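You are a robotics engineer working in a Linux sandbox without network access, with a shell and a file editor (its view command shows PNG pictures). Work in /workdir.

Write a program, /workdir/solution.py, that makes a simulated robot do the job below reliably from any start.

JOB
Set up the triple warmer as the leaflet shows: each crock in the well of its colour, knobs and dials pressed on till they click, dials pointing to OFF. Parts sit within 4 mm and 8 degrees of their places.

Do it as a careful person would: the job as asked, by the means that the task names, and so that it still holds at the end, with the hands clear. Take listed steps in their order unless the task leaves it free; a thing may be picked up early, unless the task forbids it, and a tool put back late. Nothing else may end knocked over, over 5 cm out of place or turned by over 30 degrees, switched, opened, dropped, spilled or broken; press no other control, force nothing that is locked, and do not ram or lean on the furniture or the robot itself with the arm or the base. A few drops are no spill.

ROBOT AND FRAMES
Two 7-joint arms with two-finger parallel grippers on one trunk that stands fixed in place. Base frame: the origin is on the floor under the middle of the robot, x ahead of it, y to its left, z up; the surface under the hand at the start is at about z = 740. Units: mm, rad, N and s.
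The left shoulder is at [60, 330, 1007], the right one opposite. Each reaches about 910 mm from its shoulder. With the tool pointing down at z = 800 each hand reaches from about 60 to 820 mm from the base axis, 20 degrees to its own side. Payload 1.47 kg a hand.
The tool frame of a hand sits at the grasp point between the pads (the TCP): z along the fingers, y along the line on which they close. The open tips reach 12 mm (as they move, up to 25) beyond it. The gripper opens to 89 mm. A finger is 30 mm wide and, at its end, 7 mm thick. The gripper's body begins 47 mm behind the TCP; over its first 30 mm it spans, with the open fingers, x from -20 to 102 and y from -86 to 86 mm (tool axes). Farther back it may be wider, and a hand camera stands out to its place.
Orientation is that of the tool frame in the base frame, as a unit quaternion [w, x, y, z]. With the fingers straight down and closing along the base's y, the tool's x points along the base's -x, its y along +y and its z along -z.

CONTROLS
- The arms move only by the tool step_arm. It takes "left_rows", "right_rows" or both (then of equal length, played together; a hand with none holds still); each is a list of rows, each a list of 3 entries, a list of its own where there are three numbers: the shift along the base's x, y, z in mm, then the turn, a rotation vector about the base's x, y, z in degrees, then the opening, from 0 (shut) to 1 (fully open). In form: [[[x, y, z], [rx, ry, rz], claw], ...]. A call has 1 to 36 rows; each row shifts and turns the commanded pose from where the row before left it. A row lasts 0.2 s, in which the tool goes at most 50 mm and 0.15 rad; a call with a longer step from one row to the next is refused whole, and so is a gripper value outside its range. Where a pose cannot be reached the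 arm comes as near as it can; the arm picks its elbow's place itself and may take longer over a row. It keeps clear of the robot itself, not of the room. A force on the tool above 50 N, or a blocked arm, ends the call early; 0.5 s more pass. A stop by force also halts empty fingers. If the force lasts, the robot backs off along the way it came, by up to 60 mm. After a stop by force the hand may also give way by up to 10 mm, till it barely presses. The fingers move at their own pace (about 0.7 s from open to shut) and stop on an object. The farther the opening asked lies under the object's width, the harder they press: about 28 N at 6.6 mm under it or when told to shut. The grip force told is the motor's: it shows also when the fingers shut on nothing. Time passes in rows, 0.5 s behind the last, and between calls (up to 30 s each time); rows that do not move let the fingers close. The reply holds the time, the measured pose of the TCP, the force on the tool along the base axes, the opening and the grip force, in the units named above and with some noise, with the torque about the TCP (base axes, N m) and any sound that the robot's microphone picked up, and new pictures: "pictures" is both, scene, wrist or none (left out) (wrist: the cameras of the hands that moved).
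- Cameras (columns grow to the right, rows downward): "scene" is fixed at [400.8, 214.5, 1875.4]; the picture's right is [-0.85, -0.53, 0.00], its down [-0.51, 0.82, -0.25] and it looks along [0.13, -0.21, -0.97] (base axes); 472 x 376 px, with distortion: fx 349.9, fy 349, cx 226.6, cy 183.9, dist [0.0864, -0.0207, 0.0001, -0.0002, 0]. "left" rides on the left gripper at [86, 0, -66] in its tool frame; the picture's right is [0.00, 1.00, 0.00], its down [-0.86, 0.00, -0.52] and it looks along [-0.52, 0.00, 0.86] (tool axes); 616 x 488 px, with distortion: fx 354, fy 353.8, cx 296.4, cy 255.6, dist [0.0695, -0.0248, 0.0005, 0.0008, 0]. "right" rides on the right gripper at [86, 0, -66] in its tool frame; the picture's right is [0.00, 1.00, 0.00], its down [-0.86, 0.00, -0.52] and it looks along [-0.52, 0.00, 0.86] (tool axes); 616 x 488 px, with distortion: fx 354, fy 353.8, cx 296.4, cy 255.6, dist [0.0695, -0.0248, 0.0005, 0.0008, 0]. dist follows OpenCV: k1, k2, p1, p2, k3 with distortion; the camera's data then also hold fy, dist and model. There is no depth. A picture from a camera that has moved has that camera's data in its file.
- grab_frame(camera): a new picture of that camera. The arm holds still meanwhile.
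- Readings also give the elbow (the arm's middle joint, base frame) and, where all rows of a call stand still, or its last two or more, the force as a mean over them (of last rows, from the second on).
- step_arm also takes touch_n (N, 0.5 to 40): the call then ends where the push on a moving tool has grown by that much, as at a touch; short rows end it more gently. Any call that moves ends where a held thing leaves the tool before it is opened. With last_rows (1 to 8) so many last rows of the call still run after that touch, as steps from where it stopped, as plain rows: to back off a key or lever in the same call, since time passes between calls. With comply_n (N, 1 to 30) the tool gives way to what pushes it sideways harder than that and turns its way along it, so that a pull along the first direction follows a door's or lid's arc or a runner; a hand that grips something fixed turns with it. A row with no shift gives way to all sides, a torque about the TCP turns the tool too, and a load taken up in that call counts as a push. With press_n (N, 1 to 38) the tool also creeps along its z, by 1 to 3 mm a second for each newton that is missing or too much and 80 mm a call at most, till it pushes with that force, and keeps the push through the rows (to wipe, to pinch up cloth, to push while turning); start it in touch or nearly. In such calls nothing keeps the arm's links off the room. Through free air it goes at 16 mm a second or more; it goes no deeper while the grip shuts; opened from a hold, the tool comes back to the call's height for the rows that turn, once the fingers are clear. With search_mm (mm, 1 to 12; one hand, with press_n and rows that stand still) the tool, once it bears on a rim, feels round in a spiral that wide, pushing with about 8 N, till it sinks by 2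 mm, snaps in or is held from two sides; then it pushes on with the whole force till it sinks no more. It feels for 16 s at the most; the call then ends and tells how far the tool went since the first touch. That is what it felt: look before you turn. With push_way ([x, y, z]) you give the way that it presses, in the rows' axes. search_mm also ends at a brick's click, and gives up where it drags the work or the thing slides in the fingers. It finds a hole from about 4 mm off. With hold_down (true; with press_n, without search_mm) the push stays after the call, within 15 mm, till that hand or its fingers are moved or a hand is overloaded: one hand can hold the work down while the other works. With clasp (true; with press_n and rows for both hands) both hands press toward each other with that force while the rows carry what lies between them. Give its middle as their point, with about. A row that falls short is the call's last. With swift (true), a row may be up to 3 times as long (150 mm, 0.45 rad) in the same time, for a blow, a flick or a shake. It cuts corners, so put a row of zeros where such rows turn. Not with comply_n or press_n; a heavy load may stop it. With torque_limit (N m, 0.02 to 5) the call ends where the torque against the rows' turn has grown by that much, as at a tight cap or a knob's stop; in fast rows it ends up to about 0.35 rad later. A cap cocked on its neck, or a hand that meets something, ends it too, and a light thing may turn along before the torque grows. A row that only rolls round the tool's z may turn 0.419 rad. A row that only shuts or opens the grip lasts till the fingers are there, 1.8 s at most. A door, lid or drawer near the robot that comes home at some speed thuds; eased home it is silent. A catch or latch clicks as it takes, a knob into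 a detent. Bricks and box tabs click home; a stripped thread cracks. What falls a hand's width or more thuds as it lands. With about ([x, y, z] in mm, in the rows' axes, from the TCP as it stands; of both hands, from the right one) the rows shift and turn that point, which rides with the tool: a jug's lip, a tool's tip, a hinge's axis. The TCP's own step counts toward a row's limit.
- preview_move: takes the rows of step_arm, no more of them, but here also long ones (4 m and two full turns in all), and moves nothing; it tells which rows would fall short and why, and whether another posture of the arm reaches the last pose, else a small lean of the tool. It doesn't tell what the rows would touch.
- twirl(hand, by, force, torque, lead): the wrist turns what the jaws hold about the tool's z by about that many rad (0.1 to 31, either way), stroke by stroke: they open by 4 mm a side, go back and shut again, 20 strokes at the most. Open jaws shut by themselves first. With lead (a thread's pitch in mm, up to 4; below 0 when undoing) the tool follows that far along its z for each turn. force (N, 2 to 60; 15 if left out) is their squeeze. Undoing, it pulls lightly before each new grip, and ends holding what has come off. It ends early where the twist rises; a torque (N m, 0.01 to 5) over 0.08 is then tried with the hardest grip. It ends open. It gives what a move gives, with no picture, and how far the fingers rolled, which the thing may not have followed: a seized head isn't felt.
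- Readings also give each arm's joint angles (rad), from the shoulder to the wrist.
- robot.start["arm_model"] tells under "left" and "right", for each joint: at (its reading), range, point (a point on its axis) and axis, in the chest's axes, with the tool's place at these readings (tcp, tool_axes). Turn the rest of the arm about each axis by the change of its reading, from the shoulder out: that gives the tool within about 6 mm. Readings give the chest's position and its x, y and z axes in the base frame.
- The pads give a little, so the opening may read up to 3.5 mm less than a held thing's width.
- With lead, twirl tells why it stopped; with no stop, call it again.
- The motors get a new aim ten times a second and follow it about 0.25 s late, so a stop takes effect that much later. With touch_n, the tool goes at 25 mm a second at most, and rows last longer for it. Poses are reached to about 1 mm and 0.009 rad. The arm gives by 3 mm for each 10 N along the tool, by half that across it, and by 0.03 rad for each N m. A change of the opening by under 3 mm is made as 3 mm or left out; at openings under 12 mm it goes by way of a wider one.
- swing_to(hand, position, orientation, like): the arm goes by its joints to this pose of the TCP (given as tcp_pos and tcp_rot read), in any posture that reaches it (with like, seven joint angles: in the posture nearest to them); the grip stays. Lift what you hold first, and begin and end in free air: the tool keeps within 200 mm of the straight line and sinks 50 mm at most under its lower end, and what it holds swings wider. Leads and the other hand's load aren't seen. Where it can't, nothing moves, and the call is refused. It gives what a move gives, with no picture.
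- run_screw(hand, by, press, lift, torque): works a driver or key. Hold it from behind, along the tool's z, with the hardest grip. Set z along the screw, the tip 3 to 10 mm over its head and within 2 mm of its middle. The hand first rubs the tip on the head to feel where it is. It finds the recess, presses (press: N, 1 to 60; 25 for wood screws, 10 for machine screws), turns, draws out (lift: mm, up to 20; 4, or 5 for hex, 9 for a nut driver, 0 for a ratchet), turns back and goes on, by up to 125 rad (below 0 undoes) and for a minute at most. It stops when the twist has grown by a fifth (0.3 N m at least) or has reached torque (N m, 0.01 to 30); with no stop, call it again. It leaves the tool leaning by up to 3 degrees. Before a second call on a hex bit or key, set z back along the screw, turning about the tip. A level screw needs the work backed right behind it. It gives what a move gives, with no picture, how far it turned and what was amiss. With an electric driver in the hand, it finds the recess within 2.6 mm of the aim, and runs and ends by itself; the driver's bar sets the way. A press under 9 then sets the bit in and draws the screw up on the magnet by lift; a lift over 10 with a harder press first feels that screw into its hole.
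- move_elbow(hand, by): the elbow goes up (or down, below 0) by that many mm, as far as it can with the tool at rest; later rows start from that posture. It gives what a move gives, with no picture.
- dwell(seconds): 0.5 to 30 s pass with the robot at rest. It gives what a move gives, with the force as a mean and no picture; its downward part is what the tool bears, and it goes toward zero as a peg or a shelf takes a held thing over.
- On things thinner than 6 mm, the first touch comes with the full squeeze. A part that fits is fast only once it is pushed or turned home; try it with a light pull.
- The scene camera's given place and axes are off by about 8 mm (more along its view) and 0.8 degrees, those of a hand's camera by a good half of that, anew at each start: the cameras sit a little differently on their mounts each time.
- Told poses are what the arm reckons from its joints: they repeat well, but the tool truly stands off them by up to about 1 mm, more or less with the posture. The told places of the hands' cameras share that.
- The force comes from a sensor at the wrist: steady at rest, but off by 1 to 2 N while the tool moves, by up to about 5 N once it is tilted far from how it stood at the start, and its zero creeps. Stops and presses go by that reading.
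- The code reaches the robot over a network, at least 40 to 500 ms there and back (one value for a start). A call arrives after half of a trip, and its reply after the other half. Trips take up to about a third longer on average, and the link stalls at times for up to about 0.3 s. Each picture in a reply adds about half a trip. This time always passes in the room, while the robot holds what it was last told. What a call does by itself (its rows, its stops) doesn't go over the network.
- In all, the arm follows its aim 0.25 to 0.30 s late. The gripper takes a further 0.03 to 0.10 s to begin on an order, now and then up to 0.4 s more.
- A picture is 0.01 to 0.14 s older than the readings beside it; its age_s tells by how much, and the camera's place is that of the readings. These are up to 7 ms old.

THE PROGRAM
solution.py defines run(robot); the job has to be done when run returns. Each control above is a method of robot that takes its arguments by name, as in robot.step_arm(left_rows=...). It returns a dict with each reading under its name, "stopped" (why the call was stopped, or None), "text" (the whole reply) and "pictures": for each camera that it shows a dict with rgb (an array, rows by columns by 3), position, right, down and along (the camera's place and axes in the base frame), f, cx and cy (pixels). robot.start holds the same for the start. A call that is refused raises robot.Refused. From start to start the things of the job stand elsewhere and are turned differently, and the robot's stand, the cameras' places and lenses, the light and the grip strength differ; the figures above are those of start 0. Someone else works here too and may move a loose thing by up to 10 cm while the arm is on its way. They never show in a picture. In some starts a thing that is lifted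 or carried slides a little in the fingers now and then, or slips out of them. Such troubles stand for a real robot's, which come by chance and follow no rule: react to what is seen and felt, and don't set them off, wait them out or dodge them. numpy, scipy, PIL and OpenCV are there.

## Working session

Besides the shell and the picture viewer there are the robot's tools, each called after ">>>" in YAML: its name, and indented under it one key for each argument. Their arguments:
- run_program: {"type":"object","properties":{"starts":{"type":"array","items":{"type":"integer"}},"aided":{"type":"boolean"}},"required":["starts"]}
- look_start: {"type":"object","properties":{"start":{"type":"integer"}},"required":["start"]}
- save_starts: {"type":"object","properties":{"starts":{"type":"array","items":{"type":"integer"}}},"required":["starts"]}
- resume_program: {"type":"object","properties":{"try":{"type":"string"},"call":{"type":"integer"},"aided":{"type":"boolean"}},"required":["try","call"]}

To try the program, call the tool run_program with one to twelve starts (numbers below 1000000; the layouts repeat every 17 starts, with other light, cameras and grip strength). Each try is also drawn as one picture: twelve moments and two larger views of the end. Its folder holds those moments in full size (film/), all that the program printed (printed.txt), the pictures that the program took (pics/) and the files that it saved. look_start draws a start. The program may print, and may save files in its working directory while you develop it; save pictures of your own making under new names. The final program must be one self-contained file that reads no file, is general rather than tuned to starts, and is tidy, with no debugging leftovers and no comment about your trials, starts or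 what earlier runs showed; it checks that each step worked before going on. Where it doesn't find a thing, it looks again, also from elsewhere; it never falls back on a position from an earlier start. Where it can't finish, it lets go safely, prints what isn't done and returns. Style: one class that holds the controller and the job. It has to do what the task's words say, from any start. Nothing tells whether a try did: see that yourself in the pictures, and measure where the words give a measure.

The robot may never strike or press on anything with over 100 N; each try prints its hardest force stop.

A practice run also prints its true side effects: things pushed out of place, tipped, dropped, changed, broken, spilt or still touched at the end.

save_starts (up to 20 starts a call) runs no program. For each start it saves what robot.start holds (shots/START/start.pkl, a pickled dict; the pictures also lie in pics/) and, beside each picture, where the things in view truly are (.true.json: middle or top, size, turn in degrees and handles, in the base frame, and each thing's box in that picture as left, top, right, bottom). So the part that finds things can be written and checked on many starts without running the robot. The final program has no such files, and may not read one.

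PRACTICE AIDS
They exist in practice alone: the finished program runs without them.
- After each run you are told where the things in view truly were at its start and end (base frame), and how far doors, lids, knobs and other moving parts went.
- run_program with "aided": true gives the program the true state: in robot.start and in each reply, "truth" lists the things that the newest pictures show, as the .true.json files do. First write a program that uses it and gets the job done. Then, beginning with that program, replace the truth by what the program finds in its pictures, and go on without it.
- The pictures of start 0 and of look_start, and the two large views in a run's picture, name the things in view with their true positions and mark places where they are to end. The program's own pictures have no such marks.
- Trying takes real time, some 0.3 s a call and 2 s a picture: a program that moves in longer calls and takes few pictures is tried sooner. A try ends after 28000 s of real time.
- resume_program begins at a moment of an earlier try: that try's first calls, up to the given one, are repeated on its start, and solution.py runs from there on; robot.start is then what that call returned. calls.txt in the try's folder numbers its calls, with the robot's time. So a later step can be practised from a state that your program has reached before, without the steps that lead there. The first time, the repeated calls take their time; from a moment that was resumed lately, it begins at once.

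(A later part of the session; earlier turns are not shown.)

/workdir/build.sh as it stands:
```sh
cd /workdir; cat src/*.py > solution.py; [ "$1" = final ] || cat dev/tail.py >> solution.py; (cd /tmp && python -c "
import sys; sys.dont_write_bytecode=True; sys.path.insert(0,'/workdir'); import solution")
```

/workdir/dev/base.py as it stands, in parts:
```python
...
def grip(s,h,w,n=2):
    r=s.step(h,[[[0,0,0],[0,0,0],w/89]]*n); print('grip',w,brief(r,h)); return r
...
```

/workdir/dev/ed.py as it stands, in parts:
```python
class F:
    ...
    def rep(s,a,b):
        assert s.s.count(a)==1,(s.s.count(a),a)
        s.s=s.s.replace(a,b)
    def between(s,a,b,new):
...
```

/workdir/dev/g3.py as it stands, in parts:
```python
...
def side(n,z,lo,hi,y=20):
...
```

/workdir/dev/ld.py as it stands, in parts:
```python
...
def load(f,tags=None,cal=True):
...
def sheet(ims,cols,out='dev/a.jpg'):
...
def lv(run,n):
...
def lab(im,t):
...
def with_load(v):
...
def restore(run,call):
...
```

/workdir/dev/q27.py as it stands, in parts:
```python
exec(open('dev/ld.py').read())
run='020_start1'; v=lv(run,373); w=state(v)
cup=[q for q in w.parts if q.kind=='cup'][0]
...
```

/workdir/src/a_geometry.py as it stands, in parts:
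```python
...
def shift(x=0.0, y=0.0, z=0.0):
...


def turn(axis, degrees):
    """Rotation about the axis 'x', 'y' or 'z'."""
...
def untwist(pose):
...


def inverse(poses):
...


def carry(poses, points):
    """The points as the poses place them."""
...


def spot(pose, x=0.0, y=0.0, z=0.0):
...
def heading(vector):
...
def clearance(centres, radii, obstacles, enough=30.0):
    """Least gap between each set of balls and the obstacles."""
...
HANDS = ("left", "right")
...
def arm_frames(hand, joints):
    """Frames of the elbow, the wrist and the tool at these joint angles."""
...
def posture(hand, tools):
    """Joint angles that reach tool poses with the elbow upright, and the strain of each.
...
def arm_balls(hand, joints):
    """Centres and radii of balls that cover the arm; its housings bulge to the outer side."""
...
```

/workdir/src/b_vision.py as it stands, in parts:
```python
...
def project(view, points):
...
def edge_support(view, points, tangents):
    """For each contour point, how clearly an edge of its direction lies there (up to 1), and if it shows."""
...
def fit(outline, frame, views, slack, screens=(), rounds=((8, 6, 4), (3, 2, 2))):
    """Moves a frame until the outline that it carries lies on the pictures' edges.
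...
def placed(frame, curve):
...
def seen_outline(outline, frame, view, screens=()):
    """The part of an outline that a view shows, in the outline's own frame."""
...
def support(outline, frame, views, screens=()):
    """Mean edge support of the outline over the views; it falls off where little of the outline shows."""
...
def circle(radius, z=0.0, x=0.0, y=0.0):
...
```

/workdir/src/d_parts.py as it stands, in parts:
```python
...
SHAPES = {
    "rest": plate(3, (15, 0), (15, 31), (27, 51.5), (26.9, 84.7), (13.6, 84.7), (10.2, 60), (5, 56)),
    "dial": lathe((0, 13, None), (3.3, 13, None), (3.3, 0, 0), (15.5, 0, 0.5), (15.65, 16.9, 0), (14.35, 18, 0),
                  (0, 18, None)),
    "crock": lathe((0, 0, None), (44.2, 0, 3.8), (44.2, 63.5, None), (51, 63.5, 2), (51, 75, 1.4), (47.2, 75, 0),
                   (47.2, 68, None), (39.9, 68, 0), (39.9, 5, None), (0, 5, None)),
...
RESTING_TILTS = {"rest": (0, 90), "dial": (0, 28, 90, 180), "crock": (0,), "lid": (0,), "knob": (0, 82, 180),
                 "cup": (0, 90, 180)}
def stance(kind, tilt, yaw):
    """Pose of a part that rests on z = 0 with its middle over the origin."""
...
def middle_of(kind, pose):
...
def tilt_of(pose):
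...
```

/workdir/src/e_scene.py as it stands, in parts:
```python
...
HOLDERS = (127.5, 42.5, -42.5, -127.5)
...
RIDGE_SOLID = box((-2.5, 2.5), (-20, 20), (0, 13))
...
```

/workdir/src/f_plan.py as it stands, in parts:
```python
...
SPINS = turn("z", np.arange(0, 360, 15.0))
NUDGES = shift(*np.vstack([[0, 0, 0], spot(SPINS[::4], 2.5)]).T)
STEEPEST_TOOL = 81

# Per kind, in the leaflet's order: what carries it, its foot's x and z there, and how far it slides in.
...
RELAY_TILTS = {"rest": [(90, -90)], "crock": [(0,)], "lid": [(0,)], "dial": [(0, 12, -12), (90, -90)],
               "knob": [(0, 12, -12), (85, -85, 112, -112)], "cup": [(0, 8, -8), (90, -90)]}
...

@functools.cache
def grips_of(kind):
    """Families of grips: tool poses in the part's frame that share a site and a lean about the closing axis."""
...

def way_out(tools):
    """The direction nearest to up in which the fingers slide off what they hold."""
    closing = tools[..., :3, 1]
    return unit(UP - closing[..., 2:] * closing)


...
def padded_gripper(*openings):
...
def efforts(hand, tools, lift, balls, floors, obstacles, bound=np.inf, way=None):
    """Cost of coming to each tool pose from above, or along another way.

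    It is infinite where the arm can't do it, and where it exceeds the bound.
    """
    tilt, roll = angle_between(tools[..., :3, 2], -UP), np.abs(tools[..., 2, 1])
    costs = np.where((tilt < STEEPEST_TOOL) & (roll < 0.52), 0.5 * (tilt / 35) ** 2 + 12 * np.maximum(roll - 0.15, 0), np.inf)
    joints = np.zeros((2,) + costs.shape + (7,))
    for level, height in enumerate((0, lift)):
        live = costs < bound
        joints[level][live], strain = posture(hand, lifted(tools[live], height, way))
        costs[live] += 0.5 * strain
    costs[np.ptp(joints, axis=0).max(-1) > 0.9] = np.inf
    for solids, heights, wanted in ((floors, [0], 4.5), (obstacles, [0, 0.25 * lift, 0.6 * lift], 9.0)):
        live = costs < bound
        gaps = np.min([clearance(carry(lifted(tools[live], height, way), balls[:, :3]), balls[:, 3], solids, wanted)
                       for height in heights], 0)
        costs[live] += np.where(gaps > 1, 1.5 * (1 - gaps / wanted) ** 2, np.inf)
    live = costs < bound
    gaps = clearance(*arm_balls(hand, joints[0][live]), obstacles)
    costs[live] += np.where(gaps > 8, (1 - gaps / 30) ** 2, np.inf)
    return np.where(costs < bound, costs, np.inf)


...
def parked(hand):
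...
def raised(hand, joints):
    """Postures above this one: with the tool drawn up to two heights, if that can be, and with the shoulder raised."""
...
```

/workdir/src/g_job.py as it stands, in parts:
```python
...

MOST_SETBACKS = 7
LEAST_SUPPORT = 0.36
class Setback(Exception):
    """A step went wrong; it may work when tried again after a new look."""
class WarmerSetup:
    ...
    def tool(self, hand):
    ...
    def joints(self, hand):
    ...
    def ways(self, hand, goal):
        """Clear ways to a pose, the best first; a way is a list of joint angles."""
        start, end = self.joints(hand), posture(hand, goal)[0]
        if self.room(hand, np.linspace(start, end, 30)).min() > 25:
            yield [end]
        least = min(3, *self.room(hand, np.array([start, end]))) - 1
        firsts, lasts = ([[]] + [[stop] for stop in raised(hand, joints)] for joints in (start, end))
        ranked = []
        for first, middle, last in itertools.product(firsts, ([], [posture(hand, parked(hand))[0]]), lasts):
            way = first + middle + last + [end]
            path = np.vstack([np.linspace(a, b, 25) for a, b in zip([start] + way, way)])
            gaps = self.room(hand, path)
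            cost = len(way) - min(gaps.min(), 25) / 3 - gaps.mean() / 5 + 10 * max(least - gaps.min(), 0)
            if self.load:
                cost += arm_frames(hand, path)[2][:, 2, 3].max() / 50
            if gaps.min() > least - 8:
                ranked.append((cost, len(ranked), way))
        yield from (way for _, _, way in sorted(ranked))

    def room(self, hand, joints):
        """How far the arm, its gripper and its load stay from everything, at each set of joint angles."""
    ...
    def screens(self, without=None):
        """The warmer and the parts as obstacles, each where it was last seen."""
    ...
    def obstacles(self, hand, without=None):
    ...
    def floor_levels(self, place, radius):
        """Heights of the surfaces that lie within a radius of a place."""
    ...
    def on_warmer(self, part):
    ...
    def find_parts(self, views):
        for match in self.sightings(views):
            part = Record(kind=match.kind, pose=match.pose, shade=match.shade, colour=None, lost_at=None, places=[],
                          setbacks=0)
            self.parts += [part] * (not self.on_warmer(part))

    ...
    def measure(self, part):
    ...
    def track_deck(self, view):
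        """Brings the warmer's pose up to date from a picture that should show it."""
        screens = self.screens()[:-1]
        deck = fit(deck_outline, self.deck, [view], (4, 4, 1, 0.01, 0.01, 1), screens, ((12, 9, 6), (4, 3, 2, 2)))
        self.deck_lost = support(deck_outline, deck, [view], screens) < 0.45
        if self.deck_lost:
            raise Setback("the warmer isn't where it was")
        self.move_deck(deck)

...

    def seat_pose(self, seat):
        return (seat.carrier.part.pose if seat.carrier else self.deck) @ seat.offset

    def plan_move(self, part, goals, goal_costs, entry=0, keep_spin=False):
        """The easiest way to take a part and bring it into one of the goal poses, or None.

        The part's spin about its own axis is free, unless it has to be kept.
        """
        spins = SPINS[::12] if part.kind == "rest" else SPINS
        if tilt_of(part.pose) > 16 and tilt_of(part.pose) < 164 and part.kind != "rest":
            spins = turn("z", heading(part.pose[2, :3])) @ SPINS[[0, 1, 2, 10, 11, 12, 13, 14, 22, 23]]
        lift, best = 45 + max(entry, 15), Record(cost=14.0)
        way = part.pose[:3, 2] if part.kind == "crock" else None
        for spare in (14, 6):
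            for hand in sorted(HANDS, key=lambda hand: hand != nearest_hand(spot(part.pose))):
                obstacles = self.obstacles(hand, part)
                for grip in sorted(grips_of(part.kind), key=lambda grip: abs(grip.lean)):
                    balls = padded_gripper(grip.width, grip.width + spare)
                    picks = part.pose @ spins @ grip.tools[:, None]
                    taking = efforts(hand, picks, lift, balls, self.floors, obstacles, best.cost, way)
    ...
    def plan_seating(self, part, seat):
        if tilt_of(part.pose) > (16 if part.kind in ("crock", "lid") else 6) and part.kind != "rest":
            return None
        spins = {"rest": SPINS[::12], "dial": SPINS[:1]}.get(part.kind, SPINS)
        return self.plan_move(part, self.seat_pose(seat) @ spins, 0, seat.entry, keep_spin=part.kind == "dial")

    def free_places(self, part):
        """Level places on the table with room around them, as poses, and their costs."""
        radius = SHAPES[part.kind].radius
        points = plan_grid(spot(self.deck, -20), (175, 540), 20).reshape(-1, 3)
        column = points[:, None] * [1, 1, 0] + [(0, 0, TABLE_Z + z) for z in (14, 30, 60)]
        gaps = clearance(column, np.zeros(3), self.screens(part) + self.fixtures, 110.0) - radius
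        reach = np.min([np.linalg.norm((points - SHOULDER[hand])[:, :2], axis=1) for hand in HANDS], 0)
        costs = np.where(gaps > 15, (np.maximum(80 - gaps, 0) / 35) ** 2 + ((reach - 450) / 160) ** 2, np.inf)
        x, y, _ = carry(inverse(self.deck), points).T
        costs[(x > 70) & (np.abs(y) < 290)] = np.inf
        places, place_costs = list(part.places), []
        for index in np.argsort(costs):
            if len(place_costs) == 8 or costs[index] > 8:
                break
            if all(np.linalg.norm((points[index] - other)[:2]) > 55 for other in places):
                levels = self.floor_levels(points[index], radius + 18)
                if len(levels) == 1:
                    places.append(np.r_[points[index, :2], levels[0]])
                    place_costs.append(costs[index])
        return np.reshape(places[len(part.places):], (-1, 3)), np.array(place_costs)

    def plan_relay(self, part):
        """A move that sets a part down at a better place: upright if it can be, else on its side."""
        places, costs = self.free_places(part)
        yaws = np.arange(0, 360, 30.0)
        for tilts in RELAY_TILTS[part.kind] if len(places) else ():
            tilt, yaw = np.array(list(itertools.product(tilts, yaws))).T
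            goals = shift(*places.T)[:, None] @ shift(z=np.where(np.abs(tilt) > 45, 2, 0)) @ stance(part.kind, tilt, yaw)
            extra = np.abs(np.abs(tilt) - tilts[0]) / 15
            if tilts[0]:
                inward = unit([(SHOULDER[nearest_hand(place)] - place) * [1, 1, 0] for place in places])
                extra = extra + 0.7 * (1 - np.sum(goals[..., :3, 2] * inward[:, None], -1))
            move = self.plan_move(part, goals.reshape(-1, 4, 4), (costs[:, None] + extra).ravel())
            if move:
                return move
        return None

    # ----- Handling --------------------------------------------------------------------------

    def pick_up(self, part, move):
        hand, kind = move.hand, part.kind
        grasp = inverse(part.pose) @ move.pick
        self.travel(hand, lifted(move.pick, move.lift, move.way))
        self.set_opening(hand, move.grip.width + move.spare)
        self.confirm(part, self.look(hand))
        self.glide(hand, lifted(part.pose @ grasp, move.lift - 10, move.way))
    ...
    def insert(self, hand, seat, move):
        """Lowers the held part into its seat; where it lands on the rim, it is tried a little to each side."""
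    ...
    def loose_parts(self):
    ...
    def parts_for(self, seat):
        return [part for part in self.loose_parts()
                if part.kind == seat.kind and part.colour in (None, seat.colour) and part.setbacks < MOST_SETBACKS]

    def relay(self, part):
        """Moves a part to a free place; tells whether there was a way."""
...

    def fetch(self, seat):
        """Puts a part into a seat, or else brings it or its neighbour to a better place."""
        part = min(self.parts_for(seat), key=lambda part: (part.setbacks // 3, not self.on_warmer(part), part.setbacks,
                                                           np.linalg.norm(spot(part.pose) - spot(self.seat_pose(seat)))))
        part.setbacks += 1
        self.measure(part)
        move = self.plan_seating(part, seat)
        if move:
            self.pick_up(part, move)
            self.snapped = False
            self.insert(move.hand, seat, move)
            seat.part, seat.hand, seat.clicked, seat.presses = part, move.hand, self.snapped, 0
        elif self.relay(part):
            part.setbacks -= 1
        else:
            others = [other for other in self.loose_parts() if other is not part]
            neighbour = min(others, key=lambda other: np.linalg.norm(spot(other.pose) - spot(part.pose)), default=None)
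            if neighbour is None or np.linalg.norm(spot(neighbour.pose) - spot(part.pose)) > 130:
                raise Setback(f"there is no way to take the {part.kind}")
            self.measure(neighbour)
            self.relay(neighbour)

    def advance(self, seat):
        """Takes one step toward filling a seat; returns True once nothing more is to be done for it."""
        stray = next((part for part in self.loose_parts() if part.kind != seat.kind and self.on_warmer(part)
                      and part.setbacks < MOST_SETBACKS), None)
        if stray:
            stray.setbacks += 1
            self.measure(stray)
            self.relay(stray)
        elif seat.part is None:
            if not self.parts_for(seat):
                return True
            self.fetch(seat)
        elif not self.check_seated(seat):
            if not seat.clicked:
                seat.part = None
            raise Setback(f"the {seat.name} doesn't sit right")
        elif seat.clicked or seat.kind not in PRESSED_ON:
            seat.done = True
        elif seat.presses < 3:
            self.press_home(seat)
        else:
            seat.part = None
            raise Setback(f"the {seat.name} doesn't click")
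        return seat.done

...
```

```bash
cd /workdir; cat > dev/q28.py <<'E'
exec(open('dev/ld.py').read())
run='020_start1'; ims=[]
for n in (378,386,387,396):
    v=lv(run,n); w=with_load(v); w.load.part.pose=v.tool@w.load.pose
    sc=w.screens()[:-1]
    deck=fit(deck_outline,w.deck,[v],(4,4,1,.01,.01,1),sc,((12,9,6),(4,3,2,2)))
    pts,tn=placed(deck,seen_outline(deck_outline,deck,v,sc)); val=edge_support(v,pts,tn)[0]
    print(n,untwist(inverse(w.deck)@deck),support(deck_outline,deck,[v],sc),len(pts))
    im=v.raw.copy()
    for (x,y),s in zip(project(v,pts),val): cv2.circle(im,(int(x),int(y)),1,(0,255,0) if s>.4 else (255,0,255),-1)
    ims.append(lab(im,n))
sheet(ims,2)
E
python dev/q28.py
```

```text
378 [-1.23  0.74 -0.51  0.   -0.    1.46] 0.08078523895837834 180
386 [-0.03  2.    1.11 -0.   -0.    0.02] 0.4736979623468385 278
387 [ 0.02 -0.86 -0.71  0.    0.   -0.7 ] 0.42352757704204474 213
396 [ 0.57  0.19  0.23 -0.   -0.    0.03] 0.4039300271576618 213
```

View /workdir/dev/a.jpg

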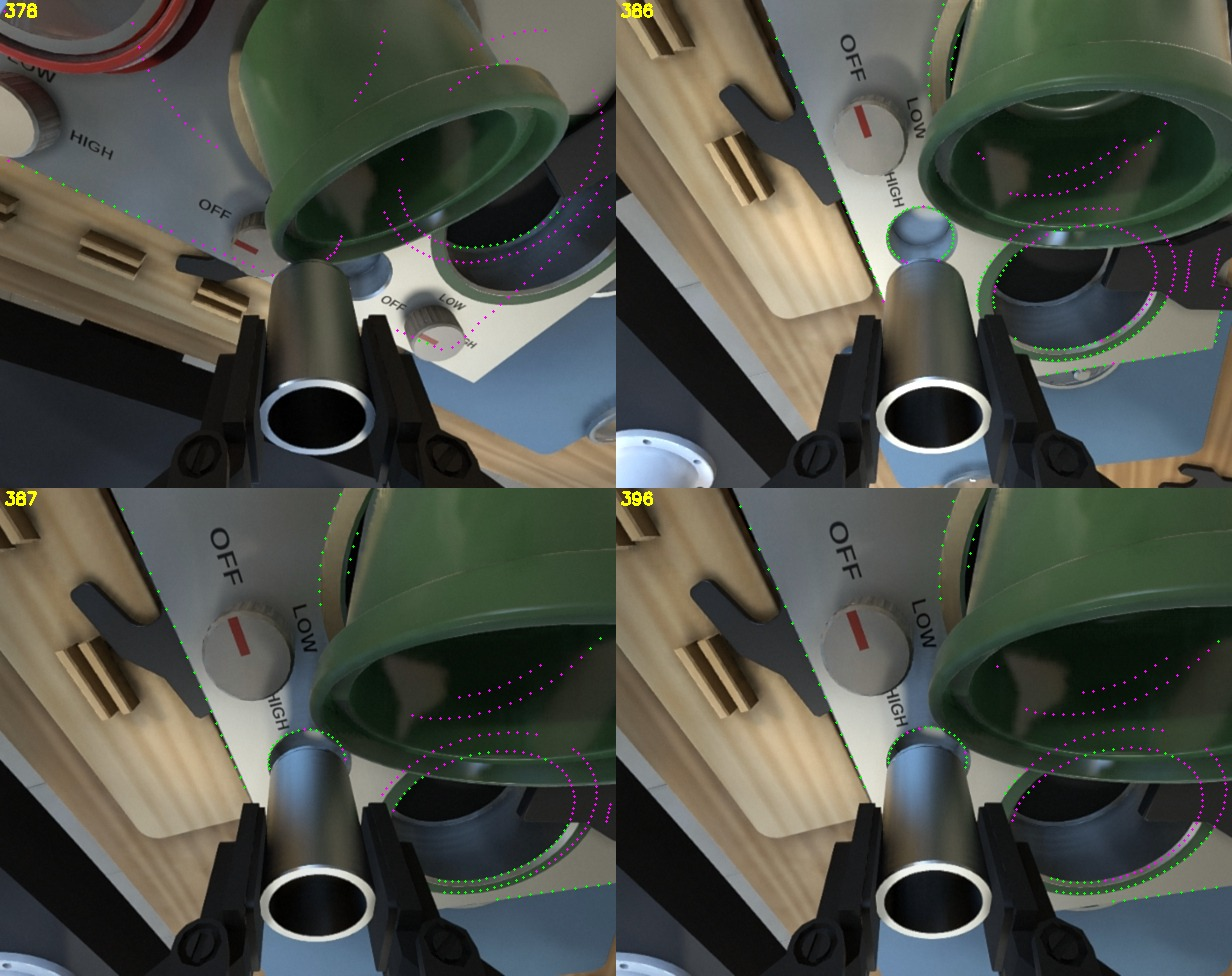

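```bash
cd /workdir; cat > /tmp/e.py <<'E'
exec(open('/workdir/dev/ed.py').read())
with F('src/f_plan.py') as f:
    f.rep("gaps = clearance(*arm_balls(hand, joints[0][live]), obstacles)\n","gaps = clearance(*arm_balls(hand, joints[:, live]), obstacles).min(0)\n")
with F('src/g_job.py') as f:
    f.rep("support(deck_outline, deck, [view], screens) < 0.45","support(deck_outline, deck, [view], screens) < 0.3")
    f.between('        least = min(3, *self.room','        yield from (way for','''        ends = np.array([start, end])
        end_places, end_gaps = spot(arm_frames(hand, ends)[2]), self.room(hand, ends)
        firsts, lasts = ([[]] + [[stop] for stop in raised(hand, joints)] for joints in ends)
        ranked = []
        for first, middle, last in itertools.product(firsts, ([], [posture(hand, parked(hand))[0]]), lasts):
            way = first + middle + last + [end]
            path = np.vstack([np.linspace(a, b, 25) for a, b in zip([start] + way, way)])
            places, gaps = spot(arm_frames(hand, path)[2]), self.room(hand, path)
            wanted = (end_gaps + 0.2 * np.linalg.norm(places[:, None] - end_places, axis=2)).min(1, initial=5) - 1
            shortfall = np.max(wanted - gaps, initial=0)
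            cost = len(way) - min(gaps.min(), 25) / 3 - gaps.mean() / 5 + 10 * shortfall
            if shortfall < 8:
                ranked.append((cost + bool(self.load) * places[:, 2].max() / 50, len(ranked), way))
''')
    f.rep("MOST_SETBACKS = 7","MOST_TRIES = 10")
    f.between('    def fetch(self, seat):','    def advance(self','''    def fetch(self, seat):
        """Puts a part into a seat, or else brings it or its neighbour to a better place."""
        part = min(self.parts_for(seat), key=lambda part: (part.tries // 4, not self.on_warmer(part),
                                                           np.linalg.norm(spot(part.pose) - spot(self.seat_pose(seat)))))
        part.tries += 1
        self.measure(part)
        move = self.plan_seating(part, seat)
        if move:
            self.pick_up(part, move)
            self.snapped = False
            self.insert(move.hand, seat, move)
            seat.part, seat.hand, seat.clicked, seat.presses = part, move.hand, self.snapped, 0
        elif not self.relay(part):
            others = [other for other in self.loose_parts() if other is not part]
            neighbour = min(others, key=lambda other: np.linalg.norm(spot(other.pose) - spot(part.pose)), default=None)
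            if neighbour is None or np.linalg.norm(spot(neighbour.pose) - spot(part.pose)) > 130:
                raise Setback(f"there is no way to take the {part.kind}")
            self.measure(neighbour)
            self.relay(neighbour)

''')
    f.rep('''        stray = next((part for part in self.loose_parts() if part.kind != seat.kind and self.on_warmer(part)
                      and part.setbacks < MOST_SETBACKS), None)
        if stray:
            stray.setbacks += 1
''','''        stray = next((part for part in self.loose_parts()
                      if self.on_warmer(part) and not suits(part, seat) and part.tries < MOST_TRIES), None)
        if stray:
            stray.tries += 1
''')
    f.rep('''        return [part for part in self.loose_parts()
                if part.kind == seat.kind and part.colour in (None, seat.colour) and part.setbacks < MOST_SETBACKS]''','''        return [part for part in self.loose_parts() if suits(part, seat) and part.tries < MOST_TRIES]''')
    f.rep('''lost_at=None, places=[],
                          setbacks=0)''','''lost_at=None, places=[], tries=0)''')
with F('src/f_plan.py') as f:
    f.rep('''@functools.cache
def grips_of''','''def suits(part, seat):
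    return part.kind == seat.kind and part.colour in (None, seat.colour)


@functools.cache
def grips_of''')
E
python /tmp/e.py; sed -i 's/setbacks=0/tries=0/' dev/ld.py; grep -n "setbacks" src/*.py; sh build.sh; cat dev/ed.py; ls runs/019_start17/s runs/019_start19/s | tr '\n' ' '
```

```text
class F:
    def __init__(s,f): s.f='/workdir/'+f; s.s=open(s.f).read()
    def __enter__(s): return s
    def __exit__(s,t,*a):
        if t is None: open(s.f,'w').write(s.s)
    def rep(s,a,b):
        assert s.s.count(a)==1,(s.s.count(a),a)
        s.s=s.s.replace(a,b)
    def between(s,a,b,new):
        assert s.s.count(a)==1,(s.s.count(a),a)
        i=s.s.index(a); j=s.s.index(b,i); s.s=s.s[:i]+new+s.s[j:]
runs/019_start17/s: 0032.pkl  runs/019_start19/s: 0060.pkl 0065.pkl 0092.pkl 0093.pkl 0106.pkl 0135.pkl 0136.pkl 0143.pkl 0187.pkl 0231.pkl 0277.pkl 0285.pkl 0293.pkl 0300.pkl 0379.pkl 0423.pkl 0465.pkl 0476.pkl 0485.pkl 0495.pkl 0505.pkl 0517.pkl 0560.pkl 0588.pkl 0617.pkl 0627.pkl 0628.pkl 0657.pkl 0666.pkl 0667.pkl 0686.pkl 0707.pkl 0716.pkl 0717.pkl 0739.pkl 0740.pkl 0765.pkl 0766.pkl 0787.pkl 0788.pkl 0810.pkl 0811.pkl 0833.pkl 0834.pkl 0857.pkl 0858.pkl 0881.pkl 0890.pkl 0891.pkl 0919.pkl 0929.pkl 0930.pkl 0951.pkl 0960.pkl 0961.pkl 0982.pkl 1012.pkl 1013.pkl 
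```

```bash
cd /workdir; ls runs/019_start2*/s runs/019_start3*/s | tr '\n' ' ' | cut -c1-1500; cat > dev/ps.py <<'E'
# planning simulator: python dev/ps.py kind tilt n where(table|deck) [seed]
exec(open('dev/ld.py').read())
import os
kind,tilt,n,where=sys.argv[1],float(sys.argv[2]),int(sys.argv[3]),sys.argv[4]
rng=np.random.default_rng(int(sys.argv[5]) if len(sys.argv)>5 else 0)
def states(kind):
    out=[]
    for f in sorted(glob.glob('runs/019*/s/0*.pkl')+glob.glob('runs/02[1-9]*/s/0*.pkl')):
        d=pickle.load(open(f,'rb')); s=next((s for s in d['seats'] if not s.done),None)
        if s and s.kind==kind and s.part is None and all(p.lost_at is None for p in d['parts']) and len(d['parts'])==16: out.append((f.split('/')[1],int(f[-8:-4])))
    return out
S=states(kind); res=[]
def fd(p): return '(%d %d %d t%d)'%(*spot(p),tilt_of(p))
while len(res)<n:
    run,call=S[rng.integers(len(S))]; w=restore(run,call)
    if w.board is not None: w.ridges=[(w.board @ shift(x, y), RIDGE_SOLID) for x in (-6.5, 6.5) for y in HOLDERS]
    for p in w.parts: p.tries=0; p.places=[]
    seat=next(s for s in w.seats if not s.done); part=w.parts_for(seat)[0]
    for _ in range(200):
        f=rng.random(); c=(1-f)*spot(part.pose)+f*spot(w.seat_pose(seat))+rng.normal(0,60,3)
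        lv_=w.floor_levels(c,SHAPES[kind].radius*.5); z=lv_.max()
        if (z>800)!=(where=='deck') or len(lv_)>1: continue
        pose=shift(c[0],c[1],z)@turn('z',rng.random()*360)@stance(kind,tilt,0); h=carry(pose,SHAPES[kind].hull)
        if clearance(h,np.zeros(len(h)),w.screens(part)+w.floors+w.fixtures)>-.6: break
    else: continue
    part.pose=pose; loc=spot(inverse(w.deck),*middle_of(kind,pose)); txt='%s deck(%d %d) ax%d '%(run[4:],loc[0],loc[1],heading(pose[:3,2])); ok=0; t=time.time()
    for k in range(1,7):
        m=w.plan_seating(part,seat)
        if m: txt+='SEAT c%.1f'%m.cost; ok=k; break
        m=w.plan_relay(part)
        if not m: txt+='STUCK'; break
        part.pose=m.put@inverse(m.pick)@part.pose; part.places.append(spot(part.pose))
        txt+='[%s c%.1f w%d tl%d>%d]%s '%(m.hand[0],m.cost,m.grip.width,180-tilt_of(m.pick),180-tilt_of(m.put),fd(part.pose))
        t0=tilt_of(part.pose)
        if kind!='rest':
            t1=0 if t0<30 else RESTING_TILTS[kind][-2] if kind in('knob','cup','dial') else t0
            part.pose=shift(*middle_of(kind,part.pose)[:2],w.floor_levels(spot(part.pose),1).max())@stance(kind,t1,heading(part.pose[:3,2]) if t1 else 0)
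    res.append(ok)
    if not ok or ok>2+(tilt>150) or os.environ.get('V'): print(txt,'%.0fs'%(time.time()-t))
print(kind,tilt,where,'moves',np.bincount(res))
E
for a in "rest 90 14 table" "rest 90 14 deck"; do python dev/ps.py $a & done; wait
```

```text
runs/019_start20/s: 0024.pkl  runs/019_start21/s: 0060.pkl 0080.pkl 0085.pkl 0139.pkl 0140.pkl 0161.pkl 0162.pkl 0184.pkl 0185.pkl 0209.pkl 0219.pkl 0220.pkl 0244.pkl 0254.pkl 0255.pkl 0284.pkl 0293.pkl 0294.pkl 0315.pkl 0316.pkl 0339.pkl 0340.pkl 0352.pkl 0379.pkl 0380.pkl 0395.pkl 0423.pkl 0424.pkl 0447.pkl 0448.pkl 0470.pkl 0471.pkl 0507.pkl 0517.pkl 0518.pkl 0540.pkl 0550.pkl 0551.pkl 0572.pkl 0582.pkl 0583.pkl 0604.pkl 0605.pkl  runs/019_start29/s: 0062.pkl 0082.pkl 0083.pkl 0106.pkl 0107.pkl 0129.pkl 0130.pkl 0153.pkl 0162.pkl 0169.pkl 0206.pkl 0216.pkl 0223.pkl 0244.pkl 0253.pkl 0254.pkl 0275.pkl 0276.pkl 0299.pkl 0300.pkl 0322.pkl 0323.pkl 0349.pkl 0350.pkl 0362.pkl 0377.pkl 0404.pkl 0405.pkl 0427.pkl 0428.pkl 0450.pkl 0463.pkl 0464.pkl 0509.pkl 0519.pkl 0520.pkl 0541.pkl 0551.pkl 0552.pkl 0573.pkl 0574.pkl  runs/019_start30/s: 0068.pkl 0088.pkl 0093.pkl 0130.pkl 0131.pkl 0153.pkl 0154.pkl 0162.pkl 0177.pkl 0183.pkl 0195.pkl 0242.pkl 0289.pkl 0300.pkl 0310.pkl 0322.pkl 0366.pkl 0412.pkl 0456.pkl 0469.pkl 0516.pkl 0560.pkl 0604.pkl 0638.pkl 0647.pkl 0648.pkl 0670.pkl 0680.pkl 0681.pkl 0711.pkl 0721.pkl 0722.pkl 0743.pkl 0744.pkl 0767.pkl 0768.pkl 0789.pkl 0790.pkl 0812.pkl 0813.pkl 0828.pkl 0829.pkl 0901.pkl 0983.pkl 1064.pkl 1145.pkl 1228.pkl 1309.pkl 1390.pkl 1402.pkl 1488.pkl 1569.pkl 1650.pkl 1731.pkl 1806.pkl 1818.pkl 1888.pkl 1917.pkl 1927.pkl 1928.pkl 1950.pkl 1951.pkl  runs/019_start31/s: 0062.pkl 0083.pkl 0107.pkl 0108.pkl 0130.pkl 0131.pkl 0162.pkl 0163.pkl 0
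start19 deck(-61 49) ax-163 STUCK 3s
start32 deck(32 104) ax154 STUCK 3s
start30 deck(-5 128) ax-125 [l c3.5 w30 tl0>0](612 392 754 t90) [l c2.4 w54 tl0>0](587 413 754 t90) [l c2.6 w54 tl9>9](567 413 754 t90) [l c3.8 w54 tl30>29](551 456 745 t90) [l c3.6 w30 tl19>19](612 352 754 t90) [l c3.6 w30 tl19>19](491 456 745 t90)  11s
start32 deck(80 169) ax143 [l c3.6 w30 tl0>0](558 325 754 t90) [l c2.2 w54 tl9>9](538 305 754 t90) [l c2.2 w54 tl9>9](538 345 754 t90) [l c2.2 w54 tl9>9](538 245 754 t90) [l c2.2 w54 tl9>9](518 245 754 t90) [l c2.2 w54 tl9>9](518 285 754 t90)  10s
rest 90.0 deck moves [4 6 4]
start32 deck(-2 240) ax-49 STUCK 2s
start19 deck(157 188) ax-54 [l c6.5 w30 tl40>40](550 265 754 t90) [l c2.2 w54 tl9>9](571 321 754 t90) [l c2.4 w54 tl9>9](551 301 754 t90) [l c2.6 w54 tl9>9](651 261 754 t90) [l c3.0 w54 tl0>0](571 361 754 t90) [l c3.3 w30 tl0>0](531 321 754 t90)  10s
start32 deck(-73 287) ax115 [l c2.8 w54 tl9>9](558 325 754 t90) [l c2.2 w54 tl9>9](538 305 754 t90) [l c2.2 w54 tl9>9](538 345 754 t90) [l c2.2 w54 tl9>9](538 245 754 t90) [l c2.2 w54 tl9>9](518 245 754 t90) [l c2.2 w54 tl9>9](518 285 754 t90)  11s
start32 deck(-101 367) ax178 [l c4.2 w54 tl0>0](452 184 754 t90) [r c2.5 w54 tl19>19](452 -615 744 t90) [r c2.3 w54 tl9>9](432 -615 744 t90) [r c2.3 w54 tl9>9](498 -554 745 t90) SEAT c6.4 7s
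start19 deck(119 62) ax-72 STUCK 2s
start32 deck(140 74) ax-9 STUCK 2s
start19 deck(-146 155) ax27 STUCK 2s
start32 deck(-22 247) ax105 [l c3.5 w30 tl0>0](453 184 754 t90) [r c2.5 w54 tl19>19](453 -615 745 t90) [r c2.3 w54 tl9>9](433 -615 744 t90) [r c2.3 w54 tl9>9](533 -475 754 t90) [r c2.3 w54 tl9>9](498 -554 745 t90) SEAT c6.4 9s
start32 deck(-24 250) ax-114 [l c3.4 w54 tl0>0](452 184 754 t90) [r c2.5 w54 tl19>19](452 -615 745 t90) [r c2.3 w54 tl9>9](432 -615 744 t90) [r c2.3 w54 tl9>9](498 -554 745 t90) SEAT c6.4 7s
rest 90.0 table moves [6 4 1 0 0 2 1]
```

```bash
cd /workdir; cat > /tmp/e.py <<'E'
exec(open('/workdir/dev/ed.py').read())
with F('src/g_job.py') as f:
    f.between('    def seat_pose(self, seat):','    def plan_move(','''    def seat_pose(self, seat):
        if not seat.carrier:
            return self.deck @ seat.offset
        return (seat.carrier.part.pose if seat.carrier.part else self.seat_pose(seat.carrier)) @ seat.offset

    def seat_goals(self, seat):
        return self.seat_pose(seat) @ {"rest": SPINS[::12], "dial": SPINS[:1]}.get(seat.kind, SPINS)

''')
    f.rep("lift, best = 45 + max(entry, 15), Record(cost=14.0)","lift, best = lift_for(entry), Record(cost=MOST_EFFORT)")
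    f.between('        spins = {"rest": SPINS[::12], "dial": SPINS[:1]}.get(part.kind, SPINS)','    def free_places(','''        return self.plan_move(part, self.seat_goals(seat), 0, seat.entry, keep_spin=part.kind == "dial")

    def onward_costs(self, part, poses, goals, goal_costs, entry):
        """For each of these poses of a part, how much harder than from the best one its way into a goal pose is."""
        costs, spins = np.full(len(poses), MOST_EFFORT), SPINS[::12 if part.kind == "rest" else 4]
        for hand, grip in itertools.product(HANDS, grips_of(part.kind)):
            bound = min(costs.min() + 6, MOST_EFFORT)
            setting = (lift_for(entry), padded_gripper(grip.width, grip.width + 10), self.floors, self.obstacles(hand, part))
            putting = grip.costs + (goal_costs + efforts(hand, goals @ grip.tools[:, None], *setting, bound)).min(1)
            for row in np.flatnonzero(putting < bound):
                taking = efforts(hand, poses[:, None] @ spins @ grip.tools[row], *setting, bound - putting[row])
                costs = np.minimum(costs, taking.min(1) + putting[row])
        return np.minimum(costs - costs.min(), 6)

''')
    f.between('    def plan_relay(self, part):','    # ----- Handling','''    def plan_relay(self, part):
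        """A move that sets a part down where it is easier to go on from: upright if it can be, else on its side."""
        places, place_costs = self.free_places(part)
        seat = next(seat for seat in self.seats if suits(part, seat) and not seat.part)
        goals, costs, entry = self.seat_goals(seat), 0, seat.entry
        for tilts in RELAY_TILTS[part.kind] if len(places) else ():
            tilt, yaw = np.array(list(itertools.product(tilts, np.arange(0, 360, 30.0)))).T
            poses = shift(*places.T)[:, None] @ shift(z=np.where(np.abs(tilt) > 45, 2, 0)) @ stance(part.kind, tilt, yaw)
            settled = (shift(*places.T)[:, None] @ stance(part.kind, np.sign(tilt) * tilts[0], yaw)).reshape(-1, 4, 4)
            costs = (self.onward_costs(part, settled, goals, costs, entry)
                     + (place_costs[:, None] + np.abs(np.abs(tilt) - tilts[0]) / 15).ravel())
            move = self.plan_move(part, poses.reshape(-1, 4, 4), costs)
            if move:
                return move
            goals, entry = poses.reshape(-1, 4, 4), 0
        return None

''')
with F('src/f_plan.py') as f:
    f.rep("STEEPEST_TOOL = 81\n","STEEPEST_TOOL, MOST_EFFORT = 81, 14.0\n")
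    f.rep("def way_out(tools):",'''def lift_for(entry):
    """How high a part is lifted before and after it is carried, if it slides so far into its goal."""
    return 45 + max(entry, 15)


def way_out(tools):''')
E
python /tmp/e.py; sed -i "s/txt+='SEAT c%.1f'%m.cost/txt+='SEAT %s c%.1f w%d tl%d>%d'%(m.hand[0],m.cost,m.grip.width,180-tilt_of(m.pick),180-tilt_of(m.put))/" dev/ps.py; for a in "rest 90 14 table" "rest 90 14 deck"; do V=1 OMP_NUM_THREADS=1 python dev/ps.py $a > "/tmp/o_$a" & done; wait; cat /tmp/o_*| cut -c1-230; rm /tmp/o_*
```

```text
start32 deck(15 163) ax-30 [l c3.5 w54 tl0>0](516 367 754 t90) SEAT r c5.2 w54 tl50>40 5s
start32 deck(-74 129) ax-131 SEAT l c5.6 w54 tl59>30 1s
start32 deck(78 158) ax-37 [l c3.6 w54 tl9>9](516 368 754 t90) SEAT r c5.2 w54 tl50>40 5s
start30 deck(-37 49) ax-66 [r c3.6 w30 tl0>0](530 -344 754 t90) SEAT r c4.2 w54 tl40>50 7s
start32 deck(1 127) ax99 SEAT l c7.0 w54 tl30>60 1s
start19 deck(-61 49) ax-163 STUCK 5s
start32 deck(32 104) ax154 STUCK 5s
start32 deck(-10 131) ax-10 SEAT l c7.2 w54 tl19>70 1s
start30 deck(-5 128) ax-125 [r c3.7 w30 tl0>0](530 -344 754 t90) SEAT r c4.2 w54 tl40>50 6s
start32 deck(80 169) ax143 [l c4.1 w30 tl0>0](515 367 754 t90) SEAT r c5.2 w54 tl50>40 5s
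start19 deck(-78 68) ax-173 SEAT r c4.6 w54 tl40>50 1s
start30 deck(48 117) ax40 SEAT l c6.9 w54 tl30>60 1s
start21 deck(-27 90) ax30 [r c5.6 w30 tl19>19](681 -410 745 t90) SEAT r c4.3 w54 tl39>50 6s
start19 deck(9 112) ax-154 SEAT l c7.1 w54 tl30>60 1s
rest 90.0 deck moves [2 6 6]
start32 deck(-73 265) ax107 SEAT l c7.9 w54 tl30>60 1s
start32 deck(-2 240) ax-49 STUCK 5s
start19 deck(157 188) ax-54 [l c8.3 w30 tl40>40](610 245 754 t90) SEAT l c6.3 w54 tl30>59 5s
start32 deck(-73 287) ax115 [l c3.2 w54 tl0>0](515 367 754 t90) SEAT r c5.2 w54 tl50>40 6s
start32 deck(-101 367) ax178 [l c4.6 w54 tl0>0](458 205 754 t90) SEAT r c4.8 w54 tl50>40 5s
start19 deck(119 62) ax-72 STUCK 4s
start32 deck(140 74) ax-9 STUCK 5s
start21 deck(-210 -8) ax171 SEAT r c4.6 w54 tl50>40 1s
start19 deck(-146 155) ax27 STUCK 5s
start30 deck(-113 -253) ax-152 [r c3.3 w54 tl19>19](530 -345 754 t90) SEAT r c4.2 w54 tl40>50 6s
start32 deck(-22 247) ax105 [l c3.9 w30 tl0>0](458 205 754 t90) SEAT r c4.8 w54 tl50>40 6s
start32 deck(-24 250) ax-114 [r c3.2 w54 tl9>9](477 -517 744 t90) SEAT r c4.5 w54 tl40>50 6s
start21 deck(-194 -61) ax-103 SEAT l c5.8 w54 tl40>50 1s
start32 deck(-2 321) ax-143 SEAT r c7.2 w54 tl59>30 1s
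rest 90.0 table moves [4 4 6]
```

```bash
cd /workdir; export OMP_NUM_THREADS=1; (for a in "knob 82 20 table" "knob 82 12 deck" "knob 180 16 table" "knob 0 20 table" "knob 0 12 deck" "dial 0 20 table" "dial 180 10 table" "dial 0 12 deck"; do python dev/ps.py $a; done > /tmp/o_1) & (for a in "cup 90 20 table" "cup 90 10 deck" "cup 180 8 table" "crock 85 12 table" "crock 0 12 table" "crock 0 8 deck" "lid 0 20 table" "lid 0 10 deck" "dial 90 10 table"; do python dev/ps.py $a; done > /tmp/o_2); wait; cat /tmp/o_*| cut -c1-200; rm /tmp/o_*
```

```text
Still running in the background as job /tmp/bash_jobs.1000/b678cc1adbe2 (pid 8196).
```

```bash
cd /workdir; cat /tmp/bash_jobs.1000/b678cc1adbe2/rc 2>/dev/null; cat /tmp/bash_jobs.1000/b678cc1adbe2/stdout | cut -c1-200; cat /tmp/o_* 2>/dev/null | cut -c1-200; ps aux | grep "ps.py" | head
```

```text
start31 deck(191 -240) ax-31 [r c3.7 w30 tl23>14](500 -363 765 t85) [r c2.4 w30 tl41>28](498 -234 752 t11) SEAT r c0.2 w30 tl9>9 189s
start31 deck(280 -328) ax-138 STUCK 102s
start31 deck(120 -193) ax111 [r c4.2 w20 tl16>5](506 -248 765 t85) [r c2.5 w30 tl32>37](482 -495 742 t11) SEAT r c0.2 w30 tl9>9 160s
start31 deck(157 -212) ax54 [r c3.0 w20 tl17>14](500 -363 765 t85) [r c2.4 w30 tl41>28](498 -234 752 t11) SEAT r c0.2 w30 tl9>9 176s
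start31 deck(131 -206) ax165 [r c1.5 w30 tl12>14](500 -310 765 t85) [r c2.4 w30 tl41>28](498 -234 752 t11) SEAT r c0.2 w30 tl9>9 176s
start31 deck(190 -194) ax-165 STUCK 106s
start31 deck(149 -200) ax149 [r c3.0 w30 tl14>5](500 -310 765 t85) [r c2.4 w30 tl41>28](498 -234 752 t11) SEAT r c0.2 w30 tl9>9 181s
start21 deck(-173 -216) ax-176 [l c3.1 w27 tl7>5](567 361 765 t85) [l c2.4 w30 tl32>37](481 490 752 t11) SEAT l c0.2 w30 tl9>10 122s
start31 deck(163 -200) ax-45 [r c4.1 w30 tl23>14](500 -363 765 t85) [r c2.4 w30 tl41>28](498 -234 752 t11) SEAT r c0.2 w30 tl9>9 155s
start31 deck(149 -223) ax45 [r c2.6 w20 tl17>14](500 -363 765 t85) [r c2.4 w30 tl41>28](498 -234 752 t11) SEAT r c0.2 w30 tl9>9 166s
start31 deck(374 -285) ax58 STUCK 105s
knob 82.0 table moves [3 0 9 8]
start21 deck(-113 -173) ax-71 [l c2.7 w62 tl14>0](444 -214 768 t90) [l c2.1 w34 tl40>50](499 432 750 t0) SEAT l c0.1 w34 tl0>0 244s
start29 deck(-8 -262) ax93 [r c0.3 w34 tl0>0](546 -244 768 t90) [r c2.4 w34 tl40>50](510 -338 750 t0) SEAT r c0.2 w34 tl9>10 205s
cup 90.0 table moves [ 0  0 18  2]
agent     8338  0.0  0.0   4320  2636 ?        S    05:02   0:00 grep ps.py
```

```bash
cd /workdir; kill -- -$(cat /tmp/bash_jobs.1000/b678cc1adbe2/pid); pkill -f dev/ps.py; rm -f /tmp/o_*; cat > /tmp/e.py <<'E'
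exec(open('/workdir/dev/ed.py').read())
with F('src/g_job.py') as f:
    f.between('    def onward_costs(','    def free_places(','''    def onward_costs(self, part, poses, goals, goal_costs, entry):
        """For each of these poses of a part, how much harder than from the best one its way into a goal pose is."""
        costs = np.full(len(poses), MOST_EFFORT)
        for hand, grip in itertools.product(HANDS, grips_of(part.kind)):
            setting = lift_for(entry), padded_gripper(grip.width, grip.width + 10), self.floors, self.obstacles(hand, part)
            picks, puts = poses[:, None] @ SPINS[::12] @ grip.tools[:, None, None], goals @ grip.tools[:, None]
            rough = grip.costs + efforts(hand, picks[:, ::7], *setting).min((1, 2))
            if np.isfinite(rough).any():
                row = np.argmin(rough + efforts(hand, puts[:, ::2 * (len(goals) // 40) + 1], *setting).min(1))
                putting = grip.costs[row] + np.min(goal_costs + efforts(hand, puts[row], *setting))
                costs = np.minimum(costs, putting + efforts(hand, picks[row], *setting, MOST_EFFORT - putting).min(1))
        return np.minimum(costs - costs.min(), 6)

''')
    f.between('    def plan_relay(self, part):','    # ----- Handling','''    def plan_relay(self, part):
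        """A move that sets a part down where it is easy to go on from: upright if it can be, else on its side."""
        places, place_costs = self.free_places(part)
        seat = next(seat for seat in self.seats if suits(part, seat) and not seat.part)
        goals, costs, entry = self.seat_goals(seat), 0, seat.entry
        for tilts in map(np.array, RELAY_TILTS[part.kind] if len(places) else ()):
            lying = tilts[0] > 0
            stances = shift(z=2 * lying) @ stance(part.kind, tilts[:, None], np.arange(0, 360, 30.0))
            poses = shift(*places.T)[:, None] @ stances[:, None]
            onward = self.onward_costs(part, poses[0].reshape(-1, 4, 4), goals, costs, entry).reshape(len(places), -1)
            onward = onward if lying else onward.min(1, keepdims=True) + 0 * onward
            costs = np.tile((np.abs(tilts - tilts[0])[:, None, None] / 15 + place_costs[:, None] + onward).ravel(), 2)
            goals, entry = np.vstack([poses.reshape(-1, 4, 4) @ spin for spin in SPINS[::12]]), 0
            move = self.plan_move(part, goals, costs)
            if move:
                return move
        return None

''')
with F('src/f_plan.py') as f:
    f.between('RELAY_TILTS = ','\n\n\ndef list_seats','''RELAY_TILTS = {"rest": [(90,)], "crock": [(0,)], "lid": [(0,)], "dial": [(0, 12), (90,)], "knob": [(0, 12), (85, 112)],
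               "cup": [(0, 8), (90,)]}''')
E
python /tmp/e.py; export OMP_NUM_THREADS=1; (for a in "knob 82 4 table" "rest 90 6 table"; do V=1 timeout 250 python dev/ps.py $a; done > /tmp/o_1) & (for a in "cup 90 4 table" "crock 85 4 table"; do V=1 timeout 250 python dev/ps.py $a; done > /tmp/o_2); wait; cat /tmp/o_*| cut -c1-200; rm /tmp/o_*
```

```text
start31 deck(191 -240) ax-31 [r c3.7 w30 tl23>14](500 -363 765 t85) [r c2.4 w30 tl41>28](498 -234 752 t11) SEAT r c0.2 w30 tl9>9 15s
start31 deck(145 -230) ax-66 [r c6.0 w30 tl14>68](500 -379 752 t11) SEAT r c0.2 w30 tl9>9 4s
start31 deck(280 -328) ax-138 STUCK 10s
start21 deck(-160 -95) ax-125 [l c2.3 w30 tl52>30](479 492 750 t0) SEAT l c0.1 w30 tl9>10 4s
knob 82.0 table moves [1 0 2 1]
start32 deck(-73 265) ax107 SEAT l c7.9 w54 tl30>60 1s
start32 deck(-2 240) ax-49 STUCK 4s
start19 deck(157 188) ax-54 [l c8.3 w30 tl40>40](567 245 754 t90) SEAT l c6.8 w54 tl19>69 4s
start32 deck(-73 287) ax115 [l c3.1 w54 tl0>0](515 367 754 t90) SEAT r c5.2 w54 tl50>40 5s
start32 deck(-101 367) ax178 [l c4.6 w54 tl0>0](458 205 754 t90) SEAT r c4.8 w54 tl50>40 4s
start19 deck(119 62) ax-72 STUCK 4s
rest 90.0 table moves [2 1 3]
start29 deck(-41 -332) ax-31 [r c3.7 w34 tl9>71](533 -221 752 t7) SEAT r c0.2 w34 tl9>10 8s
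start29 deck(-14 -252) ax-66 [r c3.0 w34 tl30>51](513 -274 752 t7) SEAT r c0.2 w34 tl9>10 8s
start29 deck(-121 -351) ax-125 [r c2.6 w34 tl40>50](510 -278 750 t0) SEAT r c0.2 w34 tl9>10 9s
start21 deck(-197 -275) ax128 [r c2.5 w34 tl39>50](459 -187 749 t0) SEAT l c0.1 w34 tl0>0 9s
cup 90.0 table moves [0 0 4]
start31 deck(139 262) ax-31 STUCK 3s
start29 deck(66 348) ax-76 STUCK 2s
start21 deck(-93 323) ax107 STUCK 2s
start21 deck(87 252) ax37 STUCK 2s
crock 85.0 table moves [4]
```

```bash
cd /workdir; cat > dev/q29.py <<'E'
exec(open('dev/ld.py').read())
for g in grips_of('crock')[:40]: print(g.lean,len(g.tools),g.costs.min().round(1),end=' | ')
w=restore('019_start21',294); 
for p in w.parts: p.tries=0; p.places=[]
seat=next(s for s in w.seats if not s.done); part=w.parts_for(seat)[0]; print(seat.name,spot(part.pose))
for yaw in (0,90,180,270):
  part.pose=shift(*spot(part.pose)[:2],750)@stance('crock',85,yaw)
  spins = turn("z", heading(part.pose[2, :3])) @ SPINS[[0, 1, 2, 10, 11, 12, 13, 14, 22, 23]]
  for g in grips_of('crock'):
    picks=part.pose@spins@g.tools[:,None]; b=padded_gripper(16,22)
    a=efforts('left',picks,60,b,w.floors,w.obstacles('left',part),way=part.pose[:3,2]).min(); c=efforts('left',picks,60,b,w.floors,w.obstacles('left',part)).min()
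    if np.isfinite(min(a,c)): print(yaw,g.lean,a.round(1),c.round(1),end=' | ')
  print()
E
python dev/q29.py
```

```text
-60 3 14.4 | -50 4 10.1 | -40 4 6.4 | -30 6 3.5 | -20 4 1.6 | -10 4 0.4 | 0 4 0.0 | 10 4 0.4 | 20 4 1.6 | 30 6 3.5 | 40 4 6.4 | 50 4 10.1 | 60 3 14.4 | -60 3 14.4 | -50 4 10.1 | -40 4 6.4 | -30 6 3.5 | -20 4 1.6 | -10 4 0.4 | 0 4 0.0 | 10 4 0.4 | 20 4 1.6 | 30 6 3.5 | 40 4 6.4 | 50 4 10.1 | 60 3 14.4 | green crock [499.78 565.97 747.53]
0 -60 3.2 2.9 | 0 40 inf 3.2 | 0 50 5.5 2.2 | 0 60 1.8 1.6 | 0 40 inf 1.6 | 0 50 2.3 0.7 | 0 60 0.4 0.3 | 

180 -60 inf 8.2 | 180 -50 5.1 5.3 | 180 -40 5.0 5.0 | 180 -30 5.3 5.1 | 180 -20 4.3 5.5 | 180 -10 5.8 5.2 | 180 40 6.2 inf | 180 50 5.8 2.7 | 180 60 2.9 2.1 | 180 -60 2.8 2.0 | 180 -50 5.8 2.7 | 180 -40 5.4 4.0 | 180 -30 5.6 inf | 180 -20 6.5 5.8 | 180 20 6.6 9.7 | 180 30 6.2 inf | 180 60 inf 8.2 | 
270 -60 0.5 0.4 | 270 -50 0.8 0.7 | 270 -40 1.4 1.3 | 270 -30 2.0 1.9 | 270 -20 2.7 2.7 | 270 -10 4.3 4.3 | 270 50 6.1 6.2 | 270 60 2.1 2.1 | 270 -60 0.4 0.3 | 270 -50 0.7 0.7 | 270 -40 3.2 3.1 | 270 20 6.1 6.1 | 270 30 1.4 1.4 | 270 40 0.9 0.9 | 270 50 0.5 0.5 | 270 60 0.3 0.3 | 
```

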